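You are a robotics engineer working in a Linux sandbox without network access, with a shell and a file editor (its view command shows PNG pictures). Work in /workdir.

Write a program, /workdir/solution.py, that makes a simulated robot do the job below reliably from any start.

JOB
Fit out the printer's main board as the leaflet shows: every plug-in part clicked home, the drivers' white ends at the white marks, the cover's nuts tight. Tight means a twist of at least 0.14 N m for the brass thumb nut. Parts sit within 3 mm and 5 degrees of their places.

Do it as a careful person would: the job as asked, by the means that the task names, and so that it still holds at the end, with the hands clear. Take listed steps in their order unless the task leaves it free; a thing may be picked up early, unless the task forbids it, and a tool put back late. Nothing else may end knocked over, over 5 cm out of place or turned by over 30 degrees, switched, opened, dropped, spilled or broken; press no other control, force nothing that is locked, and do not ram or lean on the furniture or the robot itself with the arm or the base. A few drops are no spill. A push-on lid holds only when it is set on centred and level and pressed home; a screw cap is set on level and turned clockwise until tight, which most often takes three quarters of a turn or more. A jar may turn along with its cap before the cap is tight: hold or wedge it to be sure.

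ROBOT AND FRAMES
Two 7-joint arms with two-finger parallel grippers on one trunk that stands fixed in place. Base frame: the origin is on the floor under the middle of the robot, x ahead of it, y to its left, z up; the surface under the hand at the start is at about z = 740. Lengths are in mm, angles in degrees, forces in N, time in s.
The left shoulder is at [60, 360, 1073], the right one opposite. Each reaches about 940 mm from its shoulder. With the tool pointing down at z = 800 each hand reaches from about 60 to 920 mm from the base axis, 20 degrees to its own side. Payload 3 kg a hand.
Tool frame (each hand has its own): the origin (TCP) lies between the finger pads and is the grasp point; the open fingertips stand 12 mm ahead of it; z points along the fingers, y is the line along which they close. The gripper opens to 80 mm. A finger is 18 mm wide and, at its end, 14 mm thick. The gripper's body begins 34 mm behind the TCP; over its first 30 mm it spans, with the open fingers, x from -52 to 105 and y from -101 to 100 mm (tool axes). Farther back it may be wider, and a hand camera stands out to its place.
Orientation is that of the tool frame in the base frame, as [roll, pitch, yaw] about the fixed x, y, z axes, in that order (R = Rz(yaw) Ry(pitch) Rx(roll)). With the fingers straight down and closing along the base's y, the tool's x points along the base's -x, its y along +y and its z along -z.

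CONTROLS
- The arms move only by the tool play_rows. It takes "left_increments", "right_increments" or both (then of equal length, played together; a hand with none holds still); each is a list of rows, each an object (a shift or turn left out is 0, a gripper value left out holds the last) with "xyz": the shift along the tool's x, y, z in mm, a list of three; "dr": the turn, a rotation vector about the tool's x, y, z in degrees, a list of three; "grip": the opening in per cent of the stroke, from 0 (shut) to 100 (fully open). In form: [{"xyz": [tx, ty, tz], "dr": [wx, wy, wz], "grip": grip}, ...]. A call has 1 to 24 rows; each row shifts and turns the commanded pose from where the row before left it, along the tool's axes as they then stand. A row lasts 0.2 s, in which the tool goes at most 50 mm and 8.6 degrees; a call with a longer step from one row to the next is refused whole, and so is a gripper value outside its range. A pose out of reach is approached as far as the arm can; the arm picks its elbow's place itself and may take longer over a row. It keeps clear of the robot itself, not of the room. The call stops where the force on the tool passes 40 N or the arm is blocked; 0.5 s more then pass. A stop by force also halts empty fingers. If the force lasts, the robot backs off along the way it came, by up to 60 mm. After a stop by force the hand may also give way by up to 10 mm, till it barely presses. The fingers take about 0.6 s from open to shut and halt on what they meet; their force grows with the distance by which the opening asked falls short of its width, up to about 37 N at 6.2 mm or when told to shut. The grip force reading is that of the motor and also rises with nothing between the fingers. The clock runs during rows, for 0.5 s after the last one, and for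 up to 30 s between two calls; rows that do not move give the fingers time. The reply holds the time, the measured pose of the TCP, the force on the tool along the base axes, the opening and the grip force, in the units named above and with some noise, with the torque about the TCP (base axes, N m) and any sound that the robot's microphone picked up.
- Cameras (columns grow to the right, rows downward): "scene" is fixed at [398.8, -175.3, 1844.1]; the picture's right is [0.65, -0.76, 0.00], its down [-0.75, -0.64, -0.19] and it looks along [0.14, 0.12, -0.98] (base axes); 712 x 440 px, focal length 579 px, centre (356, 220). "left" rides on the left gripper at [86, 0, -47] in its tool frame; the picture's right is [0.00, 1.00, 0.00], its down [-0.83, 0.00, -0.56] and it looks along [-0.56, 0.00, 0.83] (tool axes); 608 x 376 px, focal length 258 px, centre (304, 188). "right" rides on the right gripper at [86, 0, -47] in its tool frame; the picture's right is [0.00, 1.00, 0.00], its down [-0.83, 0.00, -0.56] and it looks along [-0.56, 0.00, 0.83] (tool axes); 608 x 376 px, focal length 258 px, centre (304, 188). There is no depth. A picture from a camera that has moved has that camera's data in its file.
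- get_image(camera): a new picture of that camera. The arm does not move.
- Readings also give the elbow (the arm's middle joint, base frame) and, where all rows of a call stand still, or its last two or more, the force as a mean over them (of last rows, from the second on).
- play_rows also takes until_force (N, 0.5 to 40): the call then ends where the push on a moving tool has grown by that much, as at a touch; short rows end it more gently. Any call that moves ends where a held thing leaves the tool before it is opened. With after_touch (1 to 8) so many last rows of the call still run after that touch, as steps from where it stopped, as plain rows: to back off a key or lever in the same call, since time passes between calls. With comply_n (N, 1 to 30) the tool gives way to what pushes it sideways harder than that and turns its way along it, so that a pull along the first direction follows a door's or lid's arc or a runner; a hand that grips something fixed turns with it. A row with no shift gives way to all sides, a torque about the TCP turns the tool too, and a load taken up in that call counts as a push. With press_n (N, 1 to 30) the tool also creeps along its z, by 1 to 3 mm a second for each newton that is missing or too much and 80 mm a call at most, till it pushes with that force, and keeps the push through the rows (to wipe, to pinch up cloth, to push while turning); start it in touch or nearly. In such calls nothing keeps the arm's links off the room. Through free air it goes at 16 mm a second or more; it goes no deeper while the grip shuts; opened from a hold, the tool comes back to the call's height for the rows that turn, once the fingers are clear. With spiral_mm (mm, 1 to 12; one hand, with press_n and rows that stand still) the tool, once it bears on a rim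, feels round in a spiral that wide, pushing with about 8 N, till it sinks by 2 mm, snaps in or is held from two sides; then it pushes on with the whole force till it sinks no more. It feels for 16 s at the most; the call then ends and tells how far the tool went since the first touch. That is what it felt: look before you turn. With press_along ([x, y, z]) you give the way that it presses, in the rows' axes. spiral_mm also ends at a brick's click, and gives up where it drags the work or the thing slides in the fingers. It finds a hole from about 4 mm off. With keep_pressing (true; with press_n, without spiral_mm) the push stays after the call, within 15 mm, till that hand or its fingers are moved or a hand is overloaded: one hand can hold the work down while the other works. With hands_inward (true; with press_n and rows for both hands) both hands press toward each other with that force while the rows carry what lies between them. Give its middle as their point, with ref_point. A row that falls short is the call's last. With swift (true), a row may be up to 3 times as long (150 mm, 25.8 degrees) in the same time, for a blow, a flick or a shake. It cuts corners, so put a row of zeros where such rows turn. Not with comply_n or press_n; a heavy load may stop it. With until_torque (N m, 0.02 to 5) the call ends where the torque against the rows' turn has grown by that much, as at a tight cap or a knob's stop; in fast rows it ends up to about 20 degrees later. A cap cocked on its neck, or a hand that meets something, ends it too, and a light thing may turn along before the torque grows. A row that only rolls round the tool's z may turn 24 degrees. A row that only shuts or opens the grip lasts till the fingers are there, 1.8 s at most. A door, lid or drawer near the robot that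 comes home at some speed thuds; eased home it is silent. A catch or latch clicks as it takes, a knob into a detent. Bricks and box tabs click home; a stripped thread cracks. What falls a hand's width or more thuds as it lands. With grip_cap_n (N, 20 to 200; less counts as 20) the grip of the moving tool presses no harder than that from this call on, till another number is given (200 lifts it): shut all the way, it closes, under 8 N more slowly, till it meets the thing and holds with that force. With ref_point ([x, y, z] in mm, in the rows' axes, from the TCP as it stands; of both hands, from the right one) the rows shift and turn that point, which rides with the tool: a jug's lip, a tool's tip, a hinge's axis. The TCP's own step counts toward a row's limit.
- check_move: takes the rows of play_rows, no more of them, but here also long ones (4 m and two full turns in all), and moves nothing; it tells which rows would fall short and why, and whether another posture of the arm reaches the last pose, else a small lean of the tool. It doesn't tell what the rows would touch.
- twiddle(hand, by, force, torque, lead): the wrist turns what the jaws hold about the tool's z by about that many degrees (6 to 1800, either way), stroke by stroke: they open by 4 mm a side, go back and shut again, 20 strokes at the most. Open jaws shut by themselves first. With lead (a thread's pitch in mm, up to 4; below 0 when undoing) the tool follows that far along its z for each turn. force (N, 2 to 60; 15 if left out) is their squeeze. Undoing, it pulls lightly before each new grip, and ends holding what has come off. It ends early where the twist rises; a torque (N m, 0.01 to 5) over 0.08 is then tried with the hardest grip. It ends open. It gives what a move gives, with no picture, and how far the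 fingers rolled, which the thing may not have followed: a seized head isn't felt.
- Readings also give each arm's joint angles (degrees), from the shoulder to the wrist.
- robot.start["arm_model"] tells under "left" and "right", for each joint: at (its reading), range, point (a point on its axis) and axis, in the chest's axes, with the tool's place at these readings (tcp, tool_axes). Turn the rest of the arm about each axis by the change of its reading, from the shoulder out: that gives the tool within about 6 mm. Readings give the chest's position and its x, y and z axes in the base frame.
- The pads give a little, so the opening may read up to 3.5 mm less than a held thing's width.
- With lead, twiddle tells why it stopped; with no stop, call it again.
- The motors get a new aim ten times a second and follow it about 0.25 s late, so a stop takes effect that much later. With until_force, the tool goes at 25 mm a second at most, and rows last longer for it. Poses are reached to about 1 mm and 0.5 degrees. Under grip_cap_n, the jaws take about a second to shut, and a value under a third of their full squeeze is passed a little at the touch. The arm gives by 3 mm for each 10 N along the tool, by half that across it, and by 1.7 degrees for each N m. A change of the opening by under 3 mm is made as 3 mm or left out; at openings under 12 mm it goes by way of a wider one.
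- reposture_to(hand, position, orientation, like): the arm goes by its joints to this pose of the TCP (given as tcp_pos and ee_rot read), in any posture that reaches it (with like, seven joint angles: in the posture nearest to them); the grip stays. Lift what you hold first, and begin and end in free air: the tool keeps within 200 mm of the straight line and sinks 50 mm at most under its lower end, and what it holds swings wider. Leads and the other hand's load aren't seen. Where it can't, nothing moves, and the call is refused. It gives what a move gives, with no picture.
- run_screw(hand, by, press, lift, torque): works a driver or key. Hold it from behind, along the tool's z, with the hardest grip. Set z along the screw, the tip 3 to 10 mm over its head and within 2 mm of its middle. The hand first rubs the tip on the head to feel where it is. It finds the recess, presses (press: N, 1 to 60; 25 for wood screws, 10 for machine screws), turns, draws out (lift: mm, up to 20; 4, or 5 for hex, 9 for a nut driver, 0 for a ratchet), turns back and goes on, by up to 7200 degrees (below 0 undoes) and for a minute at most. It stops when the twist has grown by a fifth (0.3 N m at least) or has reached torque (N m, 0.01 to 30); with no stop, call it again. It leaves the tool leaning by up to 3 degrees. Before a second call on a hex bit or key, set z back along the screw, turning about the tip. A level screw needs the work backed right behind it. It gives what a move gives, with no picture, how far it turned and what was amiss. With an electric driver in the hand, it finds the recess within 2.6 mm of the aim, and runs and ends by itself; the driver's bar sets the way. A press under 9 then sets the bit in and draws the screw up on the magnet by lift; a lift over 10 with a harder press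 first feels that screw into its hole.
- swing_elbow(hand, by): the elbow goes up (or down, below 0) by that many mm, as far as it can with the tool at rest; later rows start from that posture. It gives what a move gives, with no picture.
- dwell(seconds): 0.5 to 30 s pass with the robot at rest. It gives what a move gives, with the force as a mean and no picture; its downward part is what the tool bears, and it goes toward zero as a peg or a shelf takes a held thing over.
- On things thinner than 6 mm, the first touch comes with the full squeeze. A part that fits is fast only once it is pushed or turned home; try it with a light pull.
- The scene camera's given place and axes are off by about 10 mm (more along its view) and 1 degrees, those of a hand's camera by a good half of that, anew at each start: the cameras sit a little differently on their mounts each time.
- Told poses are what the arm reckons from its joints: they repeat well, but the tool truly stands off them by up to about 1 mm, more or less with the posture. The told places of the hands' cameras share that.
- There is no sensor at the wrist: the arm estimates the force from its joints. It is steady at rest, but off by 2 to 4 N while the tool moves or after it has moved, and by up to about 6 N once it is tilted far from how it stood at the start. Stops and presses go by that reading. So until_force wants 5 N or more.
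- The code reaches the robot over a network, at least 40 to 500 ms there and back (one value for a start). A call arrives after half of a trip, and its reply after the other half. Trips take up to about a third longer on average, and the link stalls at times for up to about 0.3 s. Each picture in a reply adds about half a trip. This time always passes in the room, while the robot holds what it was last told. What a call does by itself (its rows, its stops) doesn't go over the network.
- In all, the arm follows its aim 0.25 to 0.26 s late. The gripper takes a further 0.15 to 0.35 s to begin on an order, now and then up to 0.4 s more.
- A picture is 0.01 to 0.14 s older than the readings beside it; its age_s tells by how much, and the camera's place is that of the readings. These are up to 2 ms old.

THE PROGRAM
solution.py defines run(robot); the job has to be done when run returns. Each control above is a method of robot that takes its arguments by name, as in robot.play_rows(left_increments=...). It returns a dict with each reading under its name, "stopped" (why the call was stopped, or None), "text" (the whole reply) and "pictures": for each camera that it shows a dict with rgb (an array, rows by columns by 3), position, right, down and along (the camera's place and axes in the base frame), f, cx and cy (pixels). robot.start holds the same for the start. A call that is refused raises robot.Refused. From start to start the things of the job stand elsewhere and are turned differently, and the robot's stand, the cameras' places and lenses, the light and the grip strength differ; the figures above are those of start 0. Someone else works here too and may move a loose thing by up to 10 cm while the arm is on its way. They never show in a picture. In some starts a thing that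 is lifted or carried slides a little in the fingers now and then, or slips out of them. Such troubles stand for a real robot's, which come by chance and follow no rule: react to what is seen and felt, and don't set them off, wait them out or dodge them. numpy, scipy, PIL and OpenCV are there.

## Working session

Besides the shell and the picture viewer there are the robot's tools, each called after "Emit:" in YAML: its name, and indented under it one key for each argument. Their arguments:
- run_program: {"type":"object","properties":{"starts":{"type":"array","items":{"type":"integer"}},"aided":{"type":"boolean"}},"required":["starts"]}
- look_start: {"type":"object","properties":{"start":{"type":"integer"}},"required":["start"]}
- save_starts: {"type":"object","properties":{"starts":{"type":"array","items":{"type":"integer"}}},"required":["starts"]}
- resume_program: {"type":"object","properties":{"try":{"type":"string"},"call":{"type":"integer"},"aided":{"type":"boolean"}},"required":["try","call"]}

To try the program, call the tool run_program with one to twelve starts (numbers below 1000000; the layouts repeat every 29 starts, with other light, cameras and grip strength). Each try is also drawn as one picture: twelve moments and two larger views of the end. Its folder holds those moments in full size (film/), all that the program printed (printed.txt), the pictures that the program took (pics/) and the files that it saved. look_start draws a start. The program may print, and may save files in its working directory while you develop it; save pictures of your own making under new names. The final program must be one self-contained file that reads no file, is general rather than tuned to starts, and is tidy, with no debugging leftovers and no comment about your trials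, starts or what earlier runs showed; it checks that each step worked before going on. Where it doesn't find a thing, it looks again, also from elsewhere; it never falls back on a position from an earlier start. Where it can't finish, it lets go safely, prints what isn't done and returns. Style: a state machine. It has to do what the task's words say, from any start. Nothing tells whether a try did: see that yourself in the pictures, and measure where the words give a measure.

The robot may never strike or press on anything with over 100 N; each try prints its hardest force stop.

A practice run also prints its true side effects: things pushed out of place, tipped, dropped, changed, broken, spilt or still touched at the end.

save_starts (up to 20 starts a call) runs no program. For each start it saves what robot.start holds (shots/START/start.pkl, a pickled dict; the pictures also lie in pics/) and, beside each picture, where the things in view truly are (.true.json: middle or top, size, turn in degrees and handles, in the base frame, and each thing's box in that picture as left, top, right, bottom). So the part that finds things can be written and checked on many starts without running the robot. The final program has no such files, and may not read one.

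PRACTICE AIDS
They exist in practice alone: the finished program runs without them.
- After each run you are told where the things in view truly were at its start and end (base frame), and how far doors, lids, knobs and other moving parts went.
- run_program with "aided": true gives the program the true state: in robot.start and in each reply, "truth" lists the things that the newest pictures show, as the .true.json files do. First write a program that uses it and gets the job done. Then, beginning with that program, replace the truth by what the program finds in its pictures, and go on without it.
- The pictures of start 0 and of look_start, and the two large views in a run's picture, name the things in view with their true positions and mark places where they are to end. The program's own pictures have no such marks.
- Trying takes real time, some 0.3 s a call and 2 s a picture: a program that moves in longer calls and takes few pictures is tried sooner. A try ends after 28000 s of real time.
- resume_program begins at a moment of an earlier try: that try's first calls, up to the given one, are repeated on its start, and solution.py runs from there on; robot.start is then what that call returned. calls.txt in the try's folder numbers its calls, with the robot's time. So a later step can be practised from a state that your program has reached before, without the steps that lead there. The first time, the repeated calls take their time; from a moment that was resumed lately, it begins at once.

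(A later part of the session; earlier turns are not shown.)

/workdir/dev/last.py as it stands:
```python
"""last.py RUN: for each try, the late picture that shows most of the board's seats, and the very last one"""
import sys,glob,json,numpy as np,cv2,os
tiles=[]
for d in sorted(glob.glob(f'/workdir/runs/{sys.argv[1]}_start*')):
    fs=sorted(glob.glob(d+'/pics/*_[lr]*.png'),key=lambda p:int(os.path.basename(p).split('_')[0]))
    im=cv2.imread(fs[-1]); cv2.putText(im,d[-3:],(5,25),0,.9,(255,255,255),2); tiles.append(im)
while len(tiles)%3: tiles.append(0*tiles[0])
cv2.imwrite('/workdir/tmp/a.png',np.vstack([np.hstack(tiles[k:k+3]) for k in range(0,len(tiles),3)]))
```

View /workdir/tmp/a.png

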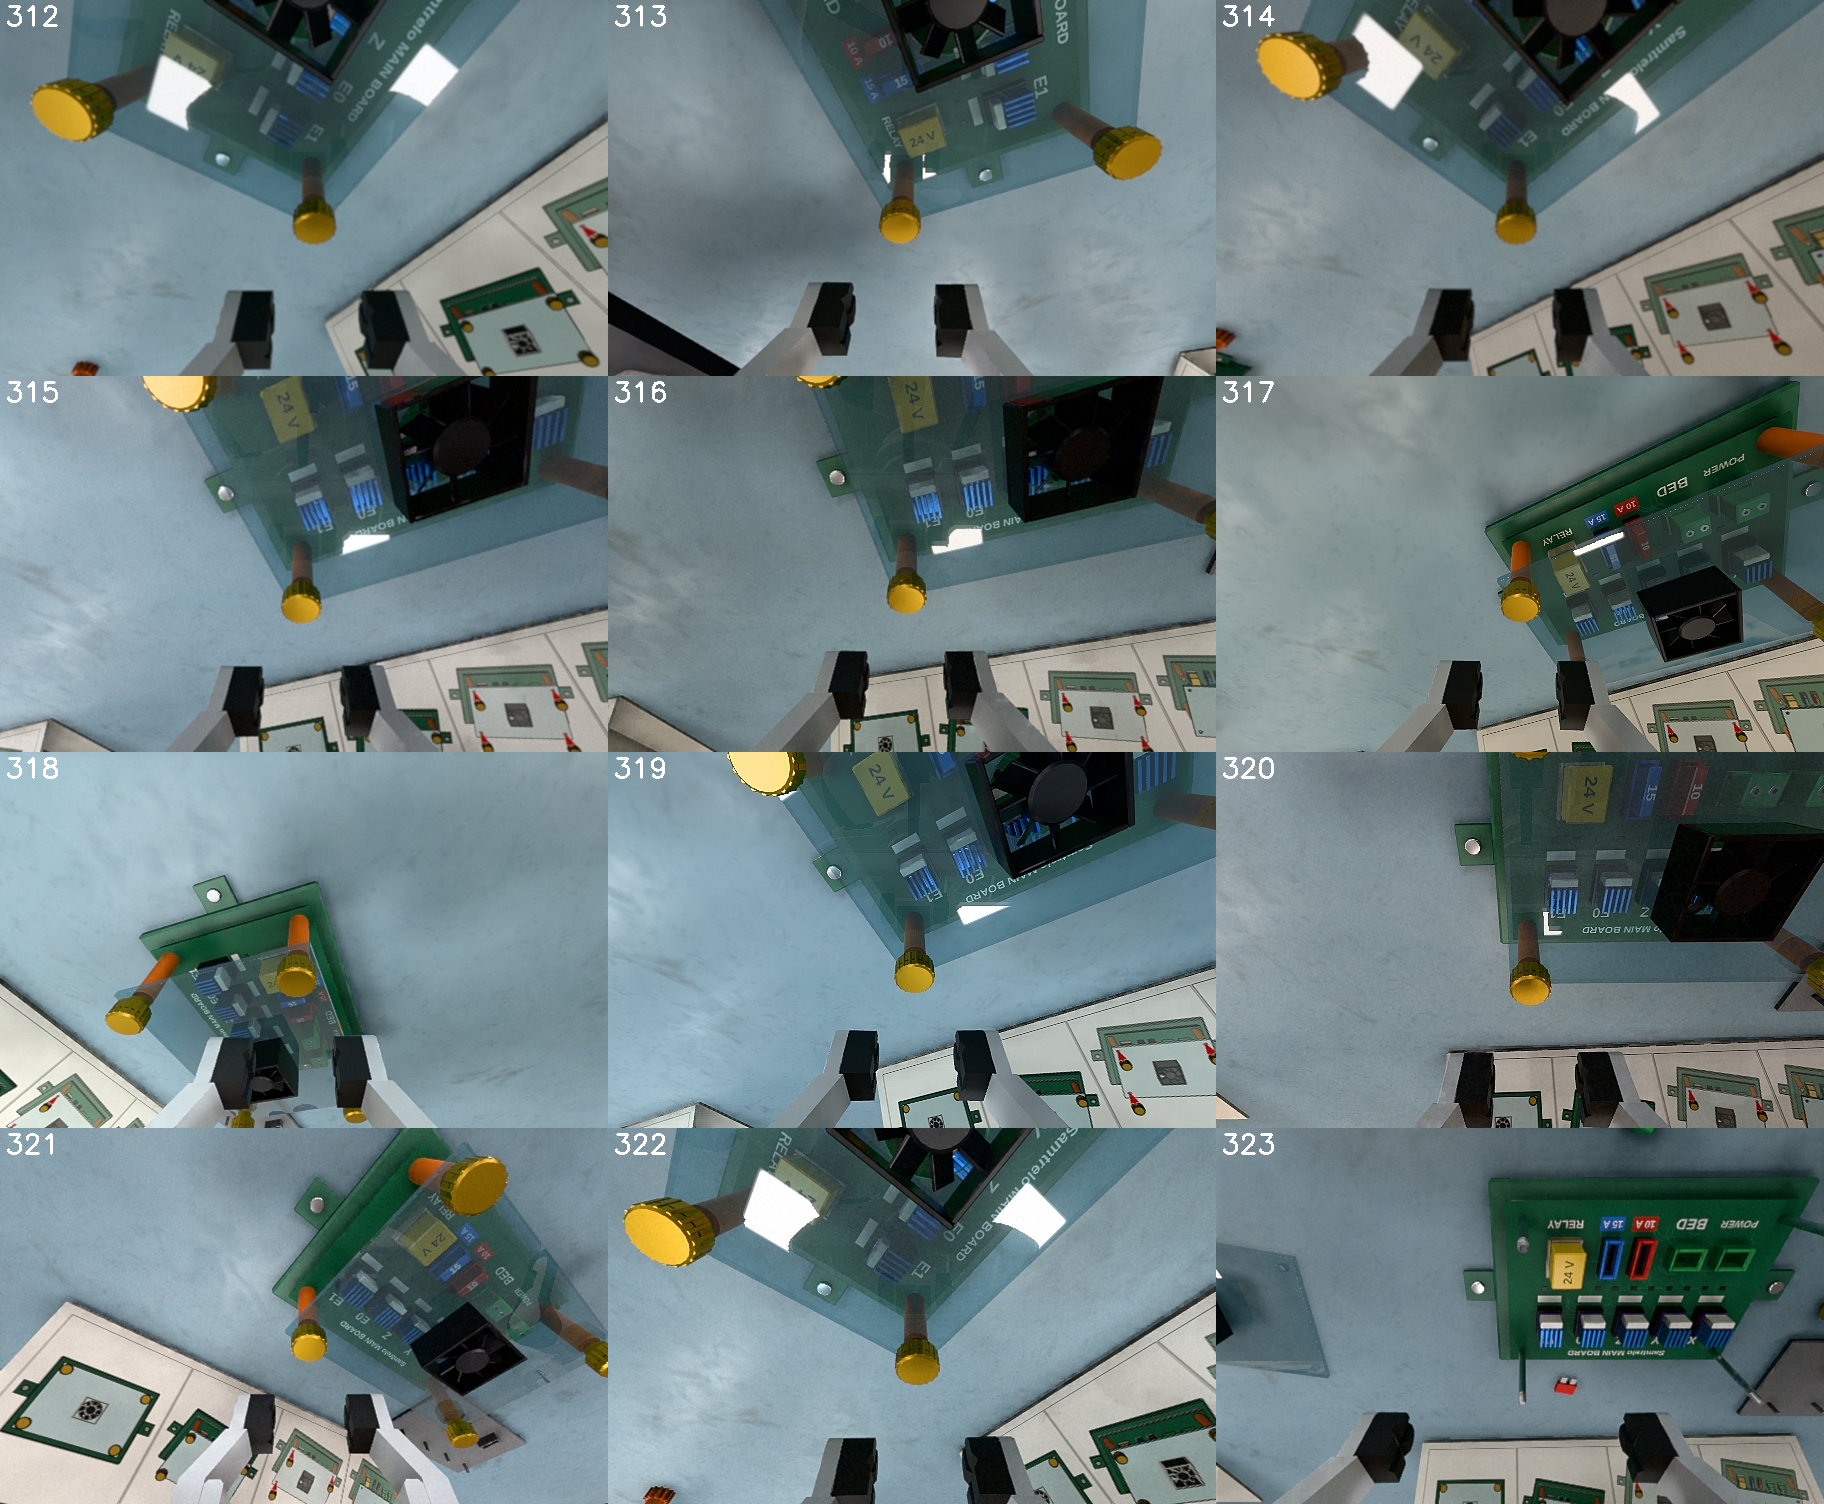

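Emit:
run_program:
  starts: [324,325,326,327,328,329,330,331,332,333,334,352]

```text
start 324: the program ran to its end; ended at 2039 s after 679 calls; force stops 0; side effects: none; picture: runs/055_start324/film.png
truly, at the start (base frame, mm): spacer sleeve middle [677.0, 191.0, 760.0], turned -141.0 degrees; spacer sleeve middle [863.0, 262.0, 760.0], turned -160.0 degrees; spacer sleeve middle [749.0, 352.0, 760.0], turned 41.0 degrees; spacer sleeve middle [543.0, -70.0, 760.0], turned -99.0 degrees; fan cover middle [626.0, -342.0, 752.0], turned -135.0 degrees; motor driver middle [459.0, 292.0, 751.0], turned 8.0 degrees; motor driver middle [420.0, 109.0, 751.0], turned -139.0 degrees; motor driver middle [493.0, 152.0, 751.0], turned -94.0 degrees; motor driver middle [469.0, 28.0, 751.0], turned -75.0 degrees; motor driver middle [538.0, 116.0, 751.0], turned 25.0 degrees; terminal block middle [784.0, -70.0, 751.0], turned -141.0 degrees; terminal block middle [847.0, -130.0, 751.0], turned 150.0 degrees; red fuse middle [781.0, 45.0, 743.0], turned -114.0 degrees; blue fuse middle [641.0, 312.0, 743.0], turned -128.0 degrees; yellow relay middle [572.0, -109.0, 753.0], turned 65.0 degrees; brass thumb nut middle [795.0, 319.0, 748.0], turned -2.0 degrees
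truly, at the end (base frame, mm): spacer sleeve middle [630.0, 5.0, 776.0], turned 31.0 degrees; spacer sleeve middle [630.0, -145.0, 776.0], turned 30.0 degrees; spacer sleeve middle [730.0, 5.0, 776.0], turned 105.0 degrees; spacer sleeve middle [730.0, -145.0, 776.0], turned -136.0 degrees; fan cover middle [680.0, -70.0, 808.0], turned -90.0 degrees; motor driver middle [700.0, -14.0, 767.0], turned -90.0 degrees; motor driver middle [700.0, -42.0, 767.0], turned -89.0 degrees; motor driver middle [700.0, -70.0, 767.0], turned -90.0 degrees; motor driver middle [700.0, -98.0, 767.0], turned -90.0 degrees; motor driver middle [700.0, -126.0, 767.0], turned -91.0 degrees; terminal block middle [652.0, -46.0, 768.0], turned -90.0 degrees; terminal block middle [652.0, -18.0, 768.0], turned 90.0 degrees; red fuse middle [652.0, -73.0, 765.0], turned -90.0 degrees; yellow relay middle [652.0, -120.0, 769.0], turned 89.0 degrees; brass thumb nut middle [630.0, -145.0, 808.0], turned -105.0 degrees; brass thumb nut middle [630.0, 5.0, 808.0], turned 72.0 degrees

start 325: the program ran to its end; ended at 2378 s after 733 calls; force stops 0; side effects: none; picture: runs/055_start325/film.png
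truly, at the start (base frame, mm): spacer sleeve middle [732.0, 224.0, 760.0], turned -92.0 degrees; spacer sleeve middle [547.0, 2.0, 760.0], turned -41.0 degrees; spacer sleeve middle [769.0, 85.0, 766.0], turned -132.0 degrees; spacer sleeve middle [905.0, 98.0, 760.0], turned 176.0 degrees; fan cover middle [690.0, -520.0, 752.0], turned 53.0 degrees; motor driver middle [444.0, 49.0, 751.0], turned 126.0 degrees; motor driver middle [619.0, 149.0, 751.0], turned -56.0 degrees; motor driver middle [516.0, 73.0, 751.0], turned -112.0 degrees; motor driver middle [565.0, 51.0, 751.0], turned -49.0 degrees; motor driver middle [508.0, -223.0, 751.0], turned -121.0 degrees; terminal block middle [522.0, -170.0, 751.0], turned 76.0 degrees; terminal block middle [549.0, -258.0, 751.0], turned -25.0 degrees; red fuse middle [480.0, 127.0, 743.0], turned 173.0 degrees; blue fuse middle [468.0, -162.0, 743.0], turned 60.0 degrees; yellow relay middle [446.0, -337.0, 753.0], turned -85.0 degrees; brass thumb nut middle [624.0, 190.0, 748.0], turned -90.0 degrees
truly, at the end (base frame, mm): spacer sleeve middle [680.0, -95.0, 776.0], turned -29.0 degrees; spacer sleeve middle [580.0, -95.0, 776.0], turned 122.0 degrees; spacer sleeve middle [680.0, -244.0, 776.0], turned 155.0 degrees; spacer sleeve middle [580.0, -245.0, 776.0], turned -64.0 degrees; fan cover middle [630.0, -169.0, 808.0], turned 90.0 degrees; motor driver middle [650.0, -114.0, 767.0], turned -89.0 degrees; motor driver middle [650.0, -198.0, 767.0], turned -90.0 degrees; motor driver middle [650.0, -142.0, 767.0], turned -90.0 degrees; motor driver middle [650.0, -226.0, 767.0], turned -91.0 degrees; motor driver middle [650.0, -170.0, 767.0], turned -90.0 degrees; terminal block middle [602.0,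 -146.0, 768.0], turned 90.0 degrees; terminal block middle [602.0, -118.0, 768.0], turned -89.0 degrees; red fuse middle [602.0, -173.0, 765.0], turned -89.0 degrees; blue fuse middle [602.0, -192.0, 765.0], turned 90.0 degrees; yellow relay middle [602.0, -220.0, 769.0], turned -90.0 degrees; brass thumb nut middle [580.0, -95.0, 808.0], turned 42.0 degrees

start 326: the program ran to its end; ended at 2388 s after 771 calls; force stops 2, the hardest at 40 N; side effects: none; picture: runs/055_start326/film.png
truly, at the start (base frame, mm): spacer sleeve middle [852.0, 144.0, 760.0], turned -73.0 degrees; spacer sleeve middle [672.0, -13.0, 746.0], turned 95.0 degrees; spacer sleeve middle [426.0, 152.0, 760.0], turned -151.0 degrees; spacer sleeve middle [737.0, -33.0, 760.0], turned 85.0 degrees; fan cover middle [704.0, -285.0, 752.0], turned -150.0 degrees; motor driver middle [500.0, 138.0, 751.0], turned 91.0 degrees; motor driver middle [541.0, 192.0, 751.0], turned 2.0 degrees; motor driver middle [383.0, 94.0, 751.0], turned 25.0 degrees; motor driver middle [448.0, -36.0, 751.0], turned 103.0 degrees; motor driver middle [491.0, -52.0, 751.0], turned -63.0 degrees; terminal block middle [604.0, -460.0, 751.0], turned -111.0 degrees; terminal block middle [641.0, -432.0, 751.0], turned 40.0 degrees; red fuse middle [810.0, 192.0, 743.0], turned 105.0 degrees; blue fuse middle [761.0, -104.0, 743.0], turned -117.0 degrees; yellow relay middle [485.0, -213.0, 753.0], turned -59.0 degrees; brass thumb nut middle [685.0, 264.0, 748.0], turned 106.0 degrees
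truly, at the end (base frame, mm): spacer sleeve middle [580.0, -195.0, 776.0], turned 108.0 degrees; spacer sleeve middle [681.0, -45.0, 776.0], turned -34.0 degrees; spacer sleeve middle [580.0, -45.0, 776.0], turned 121.0 degrees; spacer sleeve middle [680.0, -195.0, 776.0], turned -150.0 degrees; fan cover middle [630.0, -119.0, 808.0], turned 90.0 degrees; motor driver middle [650.0, -120.0, 767.0], turned -90.0 degrees; motor driver middle [650.0, -64.0, 767.0], turned -90.0 degrees; motor driver middle [650.0, -148.0, 767.0], turned -90.0 degrees; motor driver middle [650.0, -176.0, 767.0], turned -90.0 degrees; terminal block middle [602.0, -96.0, 768.0], turned -90.0 degrees; terminal block middle [602.0, -68.0, 768.0], turned 90.0 degrees; red fuse middle [602.0, -123.0, 765.0], turned 90.0 degrees; blue fuse middle [602.0, -142.0, 765.0], turned -90.0 degrees; yellow relay middle [602.0, -170.0, 769.0], turned -90.0 degrees; brass thumb nut middle [680.0, -195.0, 808.0], turned 0.0 degrees; brass thumb nut middle [580.0, -195.0, 808.0], turned -83.0 degrees

start 327: the program ran to its end; ended at 1779 s after 638 calls; force stops 0; side effects: none; picture: runs/055_start327/film.png
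truly, at the start (base frame, mm): spacer sleeve middle [808.0, -12.0, 760.0], turned 45.0 degrees; spacer sleeve middle [485.0, -42.0, 760.0], turned 116.0 degrees; spacer sleeve middle [734.0, 12.0, 760.0], turned -1.0 degrees; spacer sleeve middle [745.0, -40.0, 760.0], turned -88.0 degrees; fan cover middle [703.0, -341.0, 752.0], turned 130.0 degrees; motor driver middle [422.0, 297.0, 751.0], turned -170.0 degrees; motor driver middle [581.0, 262.0, 751.0], turned -18.0 degrees; motor driver middle [514.0, 291.0, 751.0], turned 45.0 degrees; motor driver middle [583.0, 115.0, 751.0], turned 125.0 degrees; motor driver middle [444.0, 13.0, 751.0], turned -175.0 degrees; terminal block middle [611.0, -200.0, 751.0], turned 39.0 degrees; terminal block middle [521.0, -254.0, 751.0], turned -68.0 degrees; red fuse middle [581.0, 166.0, 743.0], turned -42.0 degrees; blue fuse middle [712.0, -151.0, 743.0], turned -89.0 degrees; yellow relay middle [517.0, -198.0, 753.0], turned -54.0 degrees; brass thumb nut middle [607.0, 331.0, 748.0], turned -39.0 degrees
truly, at the end (base frame, mm): spacer sleeve middle [680.0, -95.0, 776.0], turned 72.0 degrees; spacer sleeve middle [580.0, -95.0, 776.0], turned 81.0 degrees; fan cover middle [630.0, -20.0, 808.0], turned 90.0 degrees; motor driver middle [650.0, 36.0, 767.0], turned -91.0 degrees; motor driver middle [650.0, -48.0, 767.0], turned -90.0 degrees; motor driver middle [650.0, 8.0, 767.0], turned -90.0 degrees; motor driver middle [650.0, -76.0, 767.0], turned -90.0 degrees; motor driver middle [650.0, -20.0, 767.0], turned -91.0 degrees; terminal block middle [602.0, 32.0, 768.0], turned 90.0 degrees; terminal block middle [602.0, 4.0, 768.0], turned -90.0 degrees; red fuse middle [602.0, -23.0, 765.0], turned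 -90.0 degrees; blue fuse middle [602.0, -42.0, 765.0], turned -90.0 degrees; yellow relay middle [602.0, -70.0, 769.0], turned -89.0 degrees; brass thumb nut middle [580.0, 55.0, 808.0], turned 92.0 degrees; brass thumb nut middle [680.0, 55.0, 808.0], turned -44.0 degrees; brass thumb nut middle [580.0, -95.0, 808.0], turned 107.0 degrees

start 328: the program ran to its end; ended at 2559 s after 810 calls; force stops 1, the hardest at 40 N; side effects: none; picture: runs/055_start328/film.png
truly, at the start (base frame, mm): spacer sleeve middle [821.0, 228.0, 760.0], turned -58.0 degrees; spacer sleeve middle [838.0, 263.0, 760.0], turned 176.0 degrees; spacer sleeve middle [744.0, 359.0, 760.0], turned -155.0 degrees; spacer sleeve middle [485.0, 26.0, 760.0], turned 5.0 degrees; fan cover middle [650.0, -316.0, 752.0], turned -38.0 degrees; motor driver middle [422.0, 276.0, 751.0], turned -29.0 degrees; motor driver middle [614.0, 249.0, 751.0], turned -110.0 degrees; motor driver middle [502.0, 257.0, 751.0], turned -98.0 degrees; motor driver middle [510.0, 177.0, 751.0], turned 88.0 degrees; motor driver middle [526.0, 16.0, 751.0], turned 84.0 degrees; terminal block middle [677.0, -175.0, 751.0], turned -57.0 degrees; terminal block middle [749.0, -112.0, 751.0], turned -114.0 degrees; red fuse middle [750.0, 50.0, 743.0], turned -39.0 degrees; blue fuse middle [536.0, 212.0, 743.0], turned 22.0 degrees; yellow relay middle [559.0, -144.0, 753.0], turned -96.0 degrees; brass thumb nut middle [592.0, 318.0, 748.0], turned -56.0 degrees
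truly, at the end (base frame, mm): spacer sleeve middle [680.0, -95.0, 776.0], turned -124.0 degrees; spacer sleeve middle [580.0, -95.0, 776.0], turned 130.0 degrees; spacer sleeve middle [580.0, 55.0, 776.0], turned 9.0 degrees; spacer sleeve middle [680.0, 55.0, 776.0], turned 57.0 degrees; fan cover middle [630.0, -19.0, 808.0], turned -90.0 degrees; motor driver middle [650.0, -76.0, 767.0], turned -90.0 degrees; motor driver middle [650.0, -48.0, 767.0], turned -90.0 degrees; motor driver middle [650.0, -20.0, 767.0], turned -90.0 degrees; terminal block middle [602.0, 4.0, 768.0], turned -90.0 degrees; terminal block middle [602.0, 32.0, 768.0], turned -90.0 degrees; red fuse middle [602.0, -23.0, 765.0], turned -89.0 degrees; blue fuse middle [602.0, -42.0, 765.0], turned -90.0 degrees; yellow relay middle [602.0, -70.0, 769.0], turned -90.0 degrees; brass thumb nut middle [580.0, 55.0, 808.0], turned 77.0 degrees; brass thumb nut middle [580.0, -95.0, 808.0], turned -147.0 degrees; brass thumb nut middle [680.0, 55.0, 808.0], turned -139.0 degrees
The driver has left the fingers; looking for it
The nut has left the fingers; looking for it
The nut has left the fingers; looking for it

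start 329: the program ran to its end; ended at 2002 s after 719 calls; force stops 0; side effects: none; picture: runs/055_start329/film.png
truly, at the start (base frame, mm): spacer sleeve middle [625.0, 342.0, 760.0], turned 147.0 degrees; spacer sleeve middle [529.0, 317.0, 760.0], turned -125.0 degrees; spacer sleeve middle [773.0, -169.0, 760.0], turned 23.0 degrees; spacer sleeve middle [640.0, 62.0, 760.0], turned 62.0 degrees; fan cover middle [695.0, -369.0, 752.0], turned -38.0 degrees; motor driver middle [382.0, 180.0, 751.0], turned 75.0 degrees; motor driver middle [545.0, 225.0, 751.0], turned 150.0 degrees; motor driver middle [445.0, 102.0, 751.0], turned 157.0 degrees; motor driver middle [444.0, 33.0, 751.0], turned -42.0 degrees; motor driver middle [444.0, -16.0, 751.0], turned 108.0 degrees; terminal block middle [562.0, -387.0, 751.0], turned -126.0 degrees; terminal block middle [415.0, -387.0, 751.0], turned -134.0 degrees; red fuse middle [479.0, 228.0, 743.0], turned 10.0 degrees; blue fuse middle [740.0, -197.0, 743.0], turned -87.0 degrees; yellow relay middle [480.0, -441.0, 753.0], turned -99.0 degrees; brass thumb nut middle [625.0, 205.0, 748.0], turned -27.0 degrees
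truly, at the end (base frame, mm): spacer sleeve middle [680.0, -195.0, 776.0], turned -19.0 degrees; spacer sleeve middle [580.0, -195.0, 776.0], turned -57.0 degrees; fan cover middle [630.0, -119.0, 808.0], turned -90.0 degrees; motor driver middle [650.0, -176.0, 767.0], turned -90.0 degrees; motor driver middle [650.0, -148.0, 767.0], turned -90.0 degrees; red fuse middle [602.0, -123.0, 765.0], turned -90.0 degrees; blue fuse middle [602.0, -142.0, 765.0], turned -90.0 degrees; yellow relay middle [602.0, -170.0, 769.0], turned -90.0 degrees; brass thumb nut middle [580.0, -195.0, 808.0], turned 50.0 degrees; brass thumb nut middle [680.0, -195.0, 808.0], turned -23.0 degrees; new pinion middle [590.0, -640.0, 753.0], turned -78.0 degrees; gear bridge middle [605.0, -800.0, 836.0], turned -90.0 degrees; leaflet middle [899.0, -800.0, 873.0], turned -90.0 degrees
The driver has left the fingers; looking for it

start 330: the program ran to its end; ended at 2411 s after 736 calls; force stops 0; side effects: none; picture: runs/055_start330/film.png
truly, at the start (base frame, mm): spacer sleeve middle [863.0, 153.0, 760.0], turned 33.0 degrees; spacer sleeve middle [550.0, -169.0, 760.0], turned -71.0 degrees; spacer sleeve middle [476.0, -180.0, 760.0], turned 117.0 degrees; spacer sleeve middle [780.0, -51.0, 760.0], turned 167.0 degrees; fan cover middle [788.0, -442.0, 752.0], turned -177.0 degrees; motor driver middle [714.0, 248.0, 751.0], turned -113.0 degrees; motor driver middle [621.0, 196.0, 751.0], turned -19.0 degrees; motor driver middle [628.0, 147.0, 751.0], turned -177.0 degrees; motor driver middle [445.0, 43.0, 751.0], turned 16.0 degrees; motor driver middle [480.0, -134.0, 751.0], turned 46.0 degrees; terminal block middle [555.0, -399.0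, 751.0], turned -163.0 degrees; terminal block middle [572.0, -355.0, 751.0], turned -109.0 degrees; red fuse middle [774.0, -98.0, 743.0], turned -37.0 degrees; blue fuse middle [526.0, -82.0, 743.0], turned 129.0 degrees; yellow relay middle [661.0, -467.0, 753.0], turned 116.0 degrees; brass thumb nut middle [592.0, 143.0, 748.0], turned -179.0 degrees
truly, at the end (base frame, mm): spacer sleeve middle [730.0, -95.0, 776.0], turned 102.0 degrees; spacer sleeve middle [630.0, -245.0, 776.0], turned 106.0 degrees; spacer sleeve middle [730.0, -245.0, 776.0], turned -94.0 degrees; spacer sleeve middle [630.0, -95.0, 776.0], turned -168.0 degrees; fan cover middle [680.0, -170.0, 808.0], turned -90.0 degrees; motor driver middle [700.0, -114.0, 767.0], turned -90.0 degrees; motor driver middle [700.0, -142.0, 767.0], turned -90.0 degrees; motor driver middle [700.0, -170.0, 767.0], turned -90.0 degrees; motor driver middle [700.0, -198.0, 767.0], turned -90.0 degrees; motor driver middle [700.0, -226.0, 767.0], turned -90.0 degrees; terminal block middle [652.0, -146.0, 768.0], turned -90.0 degrees; terminal block middle [652.0, -118.0, 768.0], turned -90.0 degrees; red fuse middle [652.0, -173.0, 765.0], turned -90.0 degrees; blue fuse middle [652.0, -192.0, 765.0], turned -89.0 degrees; yellow relay middle [652.0, -220.0, 769.0], turned 91.0 degrees; brass thumb nut middle [630.0, -95.0, 808.0], turned -60.0 degrees
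The driver has left the fingers; looking for it
The driver has left the fingers; looking for it
The red fuse has left the fingers; looking for it

start 331: the program ran to its end; ended at 1926 s after 660 calls; force stops 0; side effects: none; picture: runs/055_start331/film.png
truly, at the start (base frame, mm): spacer sleeve middle [830.0, 247.0, 760.0], turned -110.0 degrees; spacer sleeve middle [777.0, 362.0, 760.0], turned -72.0 degrees; spacer sleeve middle [682.0, 107.0, 760.0], turned 57.0 degrees; spacer sleeve middle [413.0, 213.0, 760.0], turned -99.0 degrees; fan cover middle [687.0, -214.0, 752.0], turned 33.0 degrees; motor driver middle [500.0, 273.0, 751.0], turned -37.0 degrees; motor driver middle [551.0, 241.0, 751.0], turned 116.0 degrees; motor driver middle [392.0, 168.0, 751.0], turned 145.0 degrees; motor driver middle [500.0, 162.0, 751.0], turned -107.0 degrees; motor driver middle [544.0, -52.0, 751.0], turned -9.0 degrees; terminal block middle [544.0, -4.0, 751.0], turned -31.0 degrees; terminal block middle [505.0, 62.0, 751.0], turned -75.0 degrees; red fuse middle [467.0, 53.0, 743.0], turned 168.0 degrees; blue fuse middle [637.0, 347.0, 743.0], turned -129.0 degrees; yellow relay middle [653.0, -367.0, 753.0], turned 82.0 degrees; brass thumb nut middle [589.0, 328.0, 748.0], turned 137.0 degrees
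truly, at the end (base frame, mm): spacer sleeve middle [680.0, -95.0, 776.0], turned -75.0 degrees; spacer sleeve middle [580.0, -95.0, 776.0], turned 140.0 degrees; spacer sleeve middle [580.0, 55.0, 776.0], turned 158.0 degrees; spacer sleeve middle [680.0, 55.0, 776.0], turned -1.0 degrees; fan cover middle [630.0, -20.0, 808.0], turned 90.0 degrees; motor driver middle [650.0, -48.0, 767.0], turned -89.0 degrees; motor driver middle [650.0, -20.0, 767.0], turned -91.0 degrees; motor driver middle [650.0, -76.0, 767.0], turned -90.0 degrees; terminal block middle [602.0, 32.0, 768.0], turned -90.0 degrees; terminal block middle [602.0, 4.0, 768.0], turned -90.0 degrees; red fuse middle [602.0, -23.0, 765.0], turned -90.0 degrees; blue fuse middle [602.0, -42.0, 765.0], turned -90.0 degrees; yellow relay middle [602.0, -70.0, 769.0], turned 90.0 degrees; brass thumb nut middle [680.0, 55.0, 808.0], turned 156.0 degrees; brass thumb nut middle [580.0, 55.0, 808.0], turned 66.0 degrees; brass thumb nut middle [680.0, -95.0, 808.0], turned 153.0 degrees

start 332: the program ran to its end; ended at 2430 s after 810 calls; force stops 0; side effects: none; picture: runs/055_start332/film.png
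truly, at the start (base frame, mm): spacer sleeve middle [733.0, 35.0, 760.0], turned 3.0 degrees; spacer sleeve middle [456.0, 246.0, 760.0], turned 139.0 degrees; spacer sleeve middle [834.0, 364.0, 760.0], turned -56.0 degrees; spacer sleeve middle [592.0, 197.0, 760.0], turned -85.0 degrees; fan cover middle [602.0, -232.0, 752.0], turned 176.0 degrees; motor driver middle [597.0, 425.0, 751.0], turned 61.0 degrees; motor driver middle [396.0, 194.0, 751.0], turned -147.0 degrees; motor driver middle [495.0, 280.0, 751.0], turned -125.0 degrees; motor driver middle [511.0, 90.0, 751.0], turned -45.0 degrees; motor driver middle [422.0, 59.0, 751.0], turned 169.0 degrees; terminal block middle [555.0, -122.0, 751.0], turned 71.0 degrees; terminal block middle [491.0, -52.0, 751.0], turned 103.0 degrees; red fuse middle [462.0, 68.0, 743.0], turned -27.0 degrees; blue fuse middle [710.0, -34.0, 747.0], turned -180.0 degrees; yellow relay middle [467.0, -135.0, 753.0], turned -152.0 degrees; brass thumb nut middle [672.0, 338.0, 748.0], turned 158.0 degrees
truly, at the end (base frame, mm): spacer sleeve middle [580.0, 55.0, 776.0], turned -168.0 degrees; spacer sleeve middle [680.0, 55.0, 776.0], turned -76.0 degrees; spacer sleeve middle [580.0, -95.0, 776.0], turned 172.0 degrees; spacer sleeve middle [680.0, -95.0, 776.0], turned -18.0 degrees; fan cover middle [630.0, -19.0, 808.0], turned 90.0 degrees; motor driver middle [650.0, -76.0, 767.0], turned -90.0 degrees; motor driver middle [650.0, 8.0, 767.0], turned -90.0 degrees; motor driver middle [650.0, -48.0, 767.0], turned -90.0 degrees; motor driver middle [650.0, -20.0, 767.0], turned -90.0 degrees; terminal block middle [602.0, 32.0, 768.0], turned 90.0 degrees; terminal block middle [602.0, 4.0, 768.0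], turned 90.0 degrees; red fuse middle [602.0, -23.0, 765.0], turned -90.0 degrees; blue fuse middle [602.0, -42.0, 765.0], turned 90.0 degrees; yellow relay middle [602.0, -70.0, 769.0], turned -90.0 degrees; brass thumb nut middle [680.0, -95.0, 808.0], turned -180.0 degrees; brass thumb nut middle [580.0, 55.0, 808.0], turned 113.0 degrees
The blue fuse has left the fingers; looking for it
The sleeve has left the fingers; looking for it
The nut has left the fingers; looking for it

start 333: the program ran to its end; ended at 1948 s after 657 calls; force stops 0; side effects: none; picture: runs/055_start333/film.png
truly, at the start (base frame, mm): spacer sleeve middle [850.0, 266.0, 760.0], turned -170.0 degrees; spacer sleeve middle [494.0, 175.0, 760.0], turned 58.0 degrees; spacer sleeve middle [500.0, -39.0, 760.0], turned 109.0 degrees; spacer sleeve middle [710.0, 114.0, 760.0], turned 52.0 degrees; fan cover middle [719.0, -216.0, 752.0], turned 98.0 degrees; motor driver middle [453.0, 160.0, 751.0], turned -119.0 degrees; motor driver middle [497.0, 263.0, 751.0], turned 54.0 degrees; motor driver middle [415.0, 76.0, 751.0], turned -175.0 degrees; motor driver middle [510.0, 87.0, 751.0], turned -24.0 degrees; motor driver middle [504.0, 23.0, 751.0], turned 49.0 degrees; terminal block middle [442.0, -32.0, 751.0], turned 166.0 degrees; terminal block middle [580.0, -182.0, 751.0], turned 93.0 degrees; blue fuse middle [784.0, 300.0, 749.0], turned 169.0 degrees; yellow relay middle [597.0, -302.0, 753.0], turned -155.0 degrees; brass thumb nut middle [578.0, 258.0, 748.0], turned 121.0 degrees; brass thumb nut middle [632.0, 207.0, 748.0], turned -119.0 degrees
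truly, at the end (base frame, mm): spacer sleeve middle [579.0, -95.0, 776.0], turned 25.0 degrees; spacer sleeve middle [680.0, 55.0, 776.0], turned -78.0 degrees; spacer sleeve middle [680.0, -95.0, 776.0], turned 66.0 degrees; spacer sleeve middle [580.0, 55.0, 776.0], turned -153.0 degrees; fan cover middle [630.0, -20.0, 808.0], turned 90.0 degrees; motor driver middle [650.0, 36.0, 767.0], turned -89.0 degrees; motor driver middle [650.0, -20.0, 767.0], turned -90.0 degrees; motor driver middle [650.0, 8.0, 767.0], turned -91.0 degrees; motor driver middle [650.0, -48.0, 767.0], turned -90.0 degrees; motor driver middle [650.0, -76.0, 767.0], turned -90.0 degrees; terminal block middle [602.0, 4.0, 768.0], turned 89.0 degrees; terminal block middle [602.0, 32.0, 768.0], turned 90.0 degrees; red fuse middle [602.0, -23.0, 765.0], turned -90.0 degrees; yellow relay middle [602.0, -70.0, 769.0], turned -90.0 degrees; brass thumb nut middle [680.0, 55.0, 808.0], turned 136.0 degrees; brass thumb nut middle [580.0, -95.0, 808.0], turned 82.0 degrees

start 334: the program ran to its end; ended at 2473 s after 724 calls; force stops 0; side effects: none; picture: runs/055_start334/film.png
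truly, at the start (base frame, mm): spacer sleeve middle [653.0, 235.0, 760.0], turned 145.0 degrees; spacer sleeve middle [632.0, 67.0, 746.0], turned -40.0 degrees; spacer sleeve middle [780.0, -1.0, 760.0], turned -161.0 degrees; spacer sleeve middle [511.0, -70.0, 760.0], turned 79.0 degrees; fan cover middle [640.0, -311.0, 752.0], turned -22.0 degrees; motor driver middle [424.0, 250.0, 751.0], turned -9.0 degrees; motor driver middle [653.0, 155.0, 751.0], turned 39.0 degrees; motor driver middle [549.0, 194.0, 751.0], turned -169.0 degrees; motor driver middle [435.0, 11.0, 751.0], turned -46.0 degrees; motor driver middle [597.0, 93.0, 751.0], turned -91.0 degrees; terminal block middle [848.0, -169.0, 751.0], turned 131.0 degrees; terminal block middle [602.0, -190.0, 751.0], turned 110.0 degrees; red fuse middle [778.0, 43.0, 743.0], turned 15.0 degrees; blue fuse middle [789.0, -43.0, 743.0], turned 49.0 degrees; yellow relay middle [776.0, -213.0, 753.0], turned -72.0 degrees; brass thumb nut middle [598.0, 232.0, 748.0], turned 164.0 degrees
truly, at the end (base frame, mm): spacer sleeve middle [730.0, 5.0, 776.0], turned 28.0 degrees; spacer sleeve middle [630.0, -145.0, 776.0], turned 32.0 degrees; spacer sleeve middle [730.0, -145.0, 776.0], turned 32.0 degrees; fan cover middle [680.0, -70.0, 808.0], turned -90.0 degrees; motor driver middle [700.0, -14.0, 767.0], turned -90.0 degrees; motor driver middle [700.0, -126.0, 767.0], turned -90.0 degrees; motor driver middle [700.0, -70.0, 767.0], turned -90.0 degrees; motor driver middle [700.0, -42.0, 767.0], turned -90.0 degrees; motor driver middle [700.0, -98.0, 767.0], turned -89.0 degrees; terminal block middle [652.0, -18.0, 768.0], turned 90.0 degrees; terminal block middle [652.0, -46.0, 768.0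], turned 90.0 degrees; red fuse middle [652.0, -73.0, 765.0], turned -90.0 degrees; blue fuse middle [652.0, -92.0, 765.0], turned -90.0 degrees; yellow relay middle [652.0, -120.0, 769.0], turned -90.0 degrees; brass thumb nut middle [630.0, 5.0, 808.0], turned -69.0 degrees; brass thumb nut middle [730.0, 5.0, 808.0], turned 141.0 degrees

start 352: the program ran to its end; ended at 2248 s after 708 calls; force stops 0; side effects: none; picture: runs/055_start352/film.png
truly, at the start (base frame, mm): spacer sleeve middle [539.0, 184.0, 760.0], turned 14.0 degrees; spacer sleeve middle [469.0, 363.0, 760.0], turned -173.0 degrees; spacer sleeve middle [604.0, 358.0, 760.0], turned 26.0 degrees; spacer sleeve middle [783.0, 409.0, 760.0], turned 5.0 degrees; fan cover middle [700.0, -298.0, 752.0], turned -102.0 degrees; motor driver middle [616.0, 259.0, 751.0], turned -118.0 degrees; motor driver middle [523.0, 321.0, 751.0], turned -84.0 degrees; motor driver middle [510.0, 266.0, 751.0], turned 110.0 degrees; motor driver middle [537.0, 119.0, 751.0], turned 117.0 degrees; motor driver middle [570.0, 233.0, 751.0], turned -95.0 degrees; terminal block middle [581.0, 14.0, 751.0], turned 155.0 degrees; terminal block middle [428.0, -266.0, 751.0], turned 32.0 degrees; red fuse middle [786.0, -2.0, 743.0], turned -13.0 degrees; blue fuse middle [886.0, 341.0, 743.0], turned -128.0 degrees; yellow relay middle [772.0, -110.0, 753.0], turned -34.0 degrees; brass thumb nut middle [689.0, 353.0, 748.0], turned 172.0 degrees
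truly, at the end (base frame, mm): spacer sleeve middle [630.0, 106.0, 776.0], turned -166.0 degrees; spacer sleeve middle [730.0, 105.0, 776.0], turned -106.0 degrees; spacer sleeve middle [630.0, -45.0, 776.0], turned -93.0 degrees; spacer sleeve middle [730.0, -45.0, 776.0], turned 4.0 degrees; fan cover middle [680.0, 31.0, 808.0], turned -90.0 degrees; motor driver middle [700.0, 30.0, 767.0], turned -90.0 degrees; motor driver middle [700.0, 86.0, 767.0], turned -89.0 degrees; motor driver middle [700.0, -26.0, 767.0], turned -90.0 degrees; motor driver middle [700.0, 2.0, 767.0], turned -90.0 degrees; motor driver middle [700.0, 58.0, 767.0], turned -90.0 degrees; terminal block middle [652.0, 82.0, 768.0], turned 90.0 degrees; terminal block middle [652.0, 54.0, 768.0], turned 90.0 degrees; red fuse middle [652.0, 27.0, 765.0], turned 90.0 degrees; blue fuse middle [652.0, 8.0, 765.0], turned -90.0 degrees; yellow relay middle [652.0, -20.0, 769.0], turned 90.0 degrees; brass thumb nut middle [630.0, -45.0, 808.0], turned 16.0 degrees
```

```bash
cd /workdir; ls runs/055_start329/film; python -c "
from PIL import Image
import glob
for f in sorted(glob.glob('runs/055_start329/film/*.png'))[-4:]: print(f,Image.open(f).size)
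print(Image.open('runs/055_start329/film.png').size)"; cat dev/final.py; python dev/last.py 055
```

```text
00_0s.png
01_36s.png
02_98s.png
03_176s.png
04_251s.png
05_404s.png
06_576s.png
07_885s.png
08_1039s.png
09_1280s.png
10_1719s.png
11_2002s.png
runs/055_start329/film/08_1039s.png (640, 400)
runs/055_start329/film/09_1280s.png (640, 400)
runs/055_start329/film/10_1719s.png (640, 400)
runs/055_start329/film/11_2002s.png (640, 400)
(1280, 1000)
"""final.py RUN: the last true pose of each thing on the board, where it is unusual"""
import sys,glob,pickle,numpy as np,collections
stat=collections.defaultdict(list)
for d in sorted(glob.glob(f'/workdir/runs/{sys.argv[1]}_start*'),key=lambda s:int(s.split('start')[-1])):
    f=open(d+'/log.pkl','rb'); last={}; board=None
    while True:
        try: e=pickle.load(f)
        except Exception: break
        if e['call']=='note':
            if e.get('board') is not None: board=e['board'][:3,3]
            continue
        for x in e['reply'].get('truth') or []:
            if board is None or 'centre' not in x: continue
            c=np.array(x['centre'])-board
            if abs(c[0])<60 and abs(c[1])<85 and e['call']=='get_image':
                seats={'motor driver':[(20,y,11) for y in(56,28,0,-28,-56)],'yellow relay':[(-28,-50,13)],'blue fuse':[(-28,-22,9.5)],'red fuse':[(-28,-3,9.5)],'terminal block':[(-28,24,11.5),(-28,52,11.5)],'fan cover':[(0,0,52)],
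                       'spacer sleeve':[(a,b,20) for a in(50,-50) for b in(75,-75)],'brass thumb nut':[(a,b,52) for a in(50,-50) for b in(75,-75)]}.get(x['name'],[])
                for s in seats:
                    if np.linalg.norm(c-s)<6: last[x['name'],s]=(e['n'],(c-s).round(1),x['tilt'],x['yaw'],x['foot_top_z'])
    for (n,s),v in last.items():
        stat[n].append((v[2],v[1][2],np.hypot(*v[1][:2])))
        if v[2]>2 or abs(v[1][2])>1.3 or np.hypot(*v[1][:2])>1.8: print(d.split('/')[-1],n,s,*v)
for n,v in stat.items():
    v=np.array(v); print(n,len(v),'tilt max',v[:,0].max(),'dz',v[:,1].min(),v[:,1].max(),'dxy max %.1f'%v[:,2].max())
```

View /workdir/tmp/a.png

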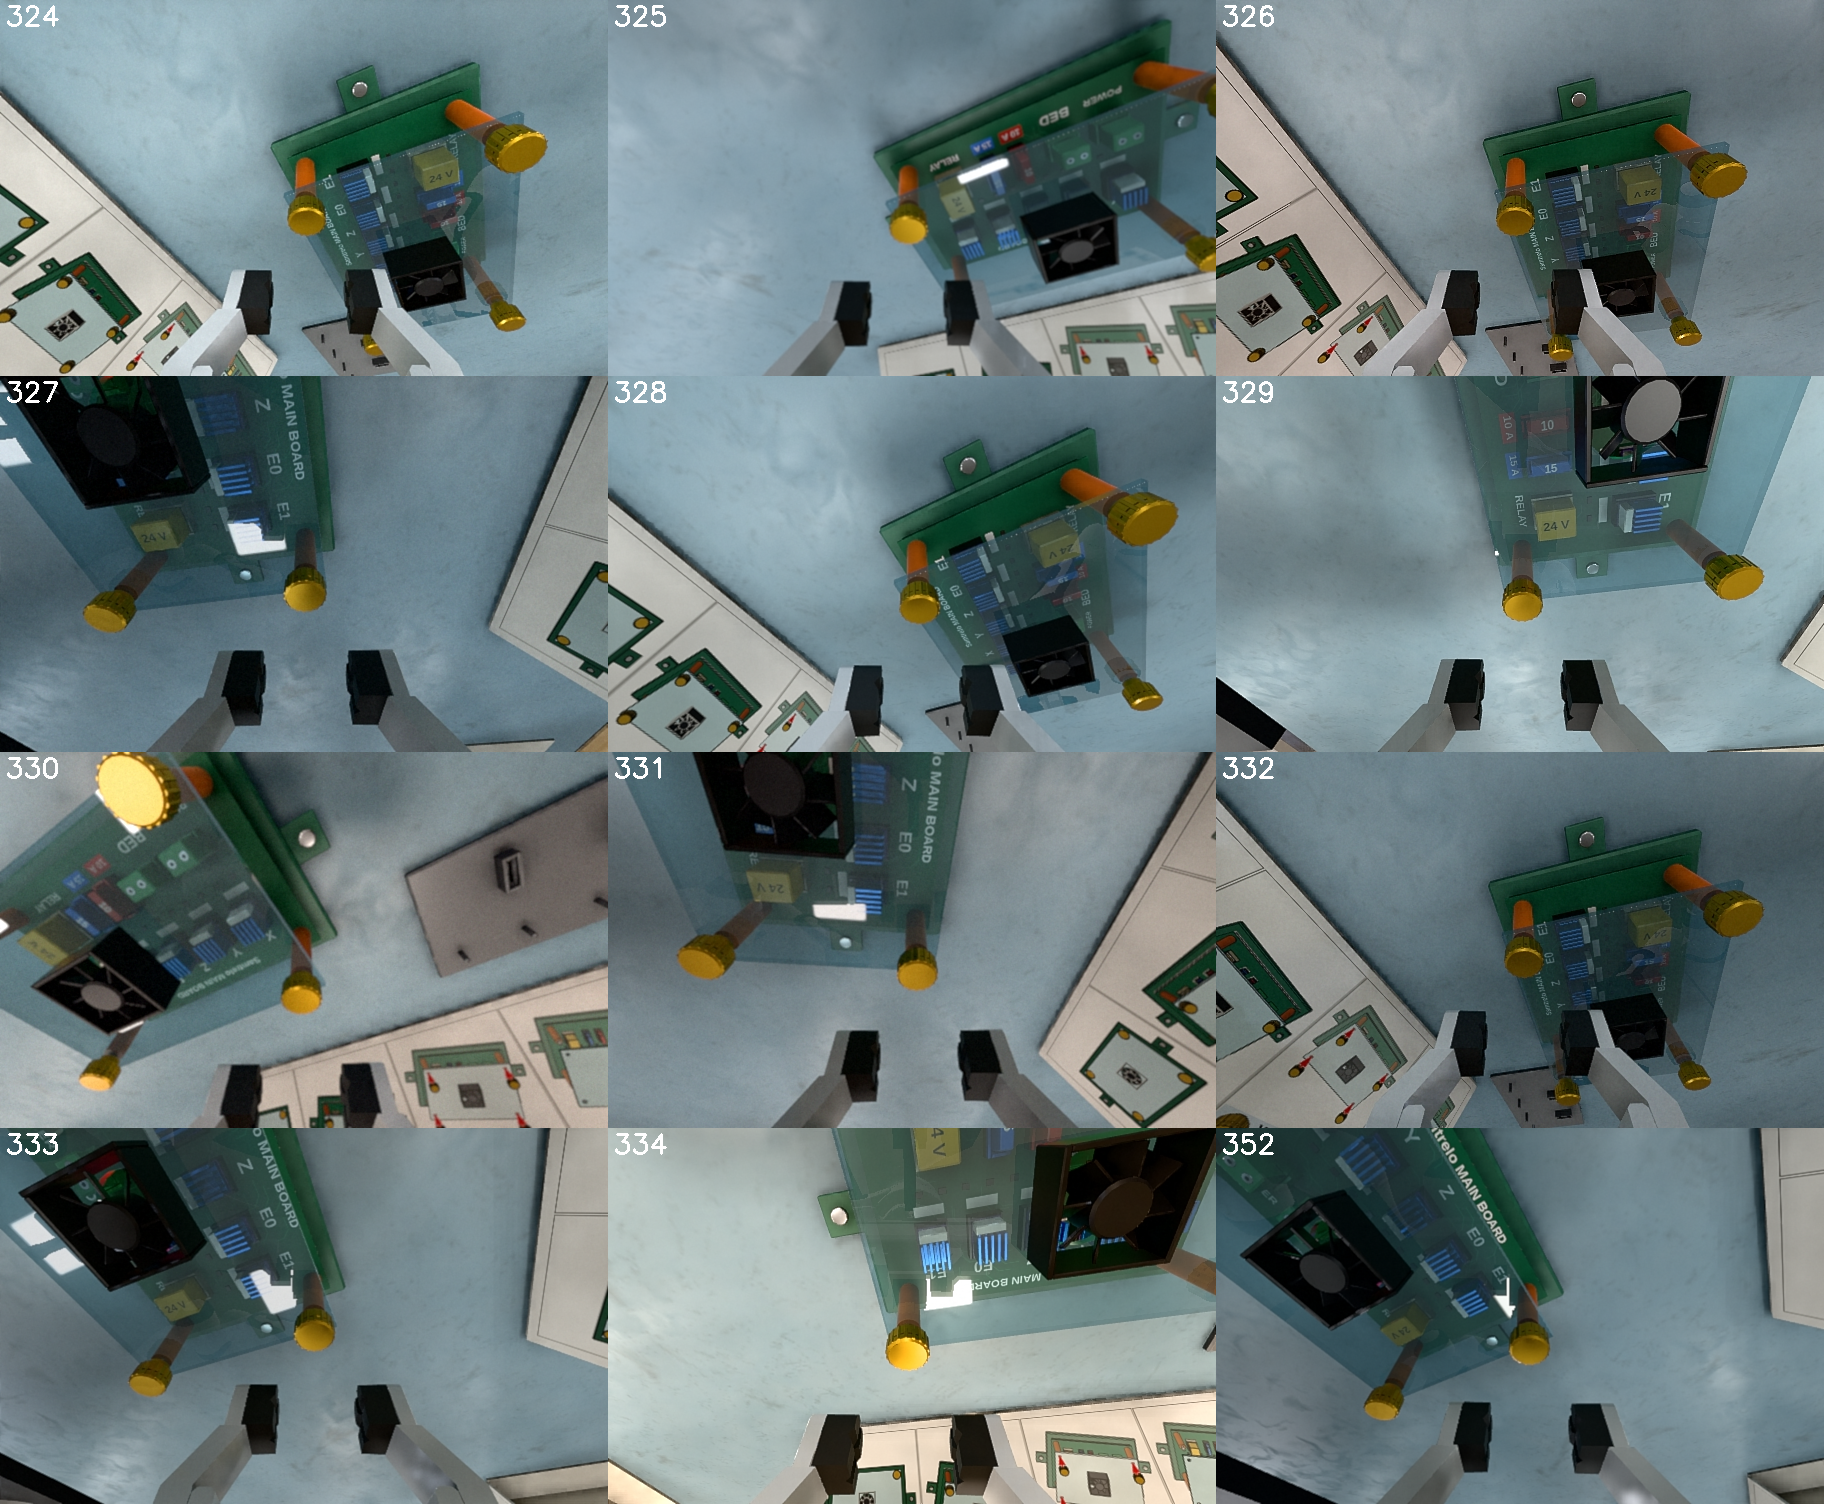

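```bash
cd /workdir; python - <<'E'
import glob,cv2,numpy as np
T=[]
for d in sorted(glob.glob('runs/055_start*')):
    im=cv2.imread(sorted(glob.glob(d+'/film/*.png'))[-1])
    hsv=cv2.cvtColor(im,cv2.COLOR_BGR2HSV)
    cv2.putText(im,d[-3:],(5,390),0,.9,(255,255,255),2); T.append(im)
cv2.imwrite('tmp/a.png',np.vstack([np.hstack(T[k:k+3]) for k in range(0,12,3)]))
E
cmp solution.py tmp/final_054.py && echo same; grep -c -i -E "truth|open\(|pickle|import os" solution.py; cat runs/054_start*/printed.txt runs/055_start*/printed.txt | grep -c "left the fingers"; grep -l "left the fingers" runs/054_start*/printed.txt runs/055_start*/printed.txt | wc -l; grep -l "Not done" runs/054_start*/printed.txt runs/055_start*/printed.txt; grep -l "broken off" runs/054_start*/printed.txt runs/055_start*/printed.txt
```

```text
same
0
14
8
runs/054_start323/printed.txt
```

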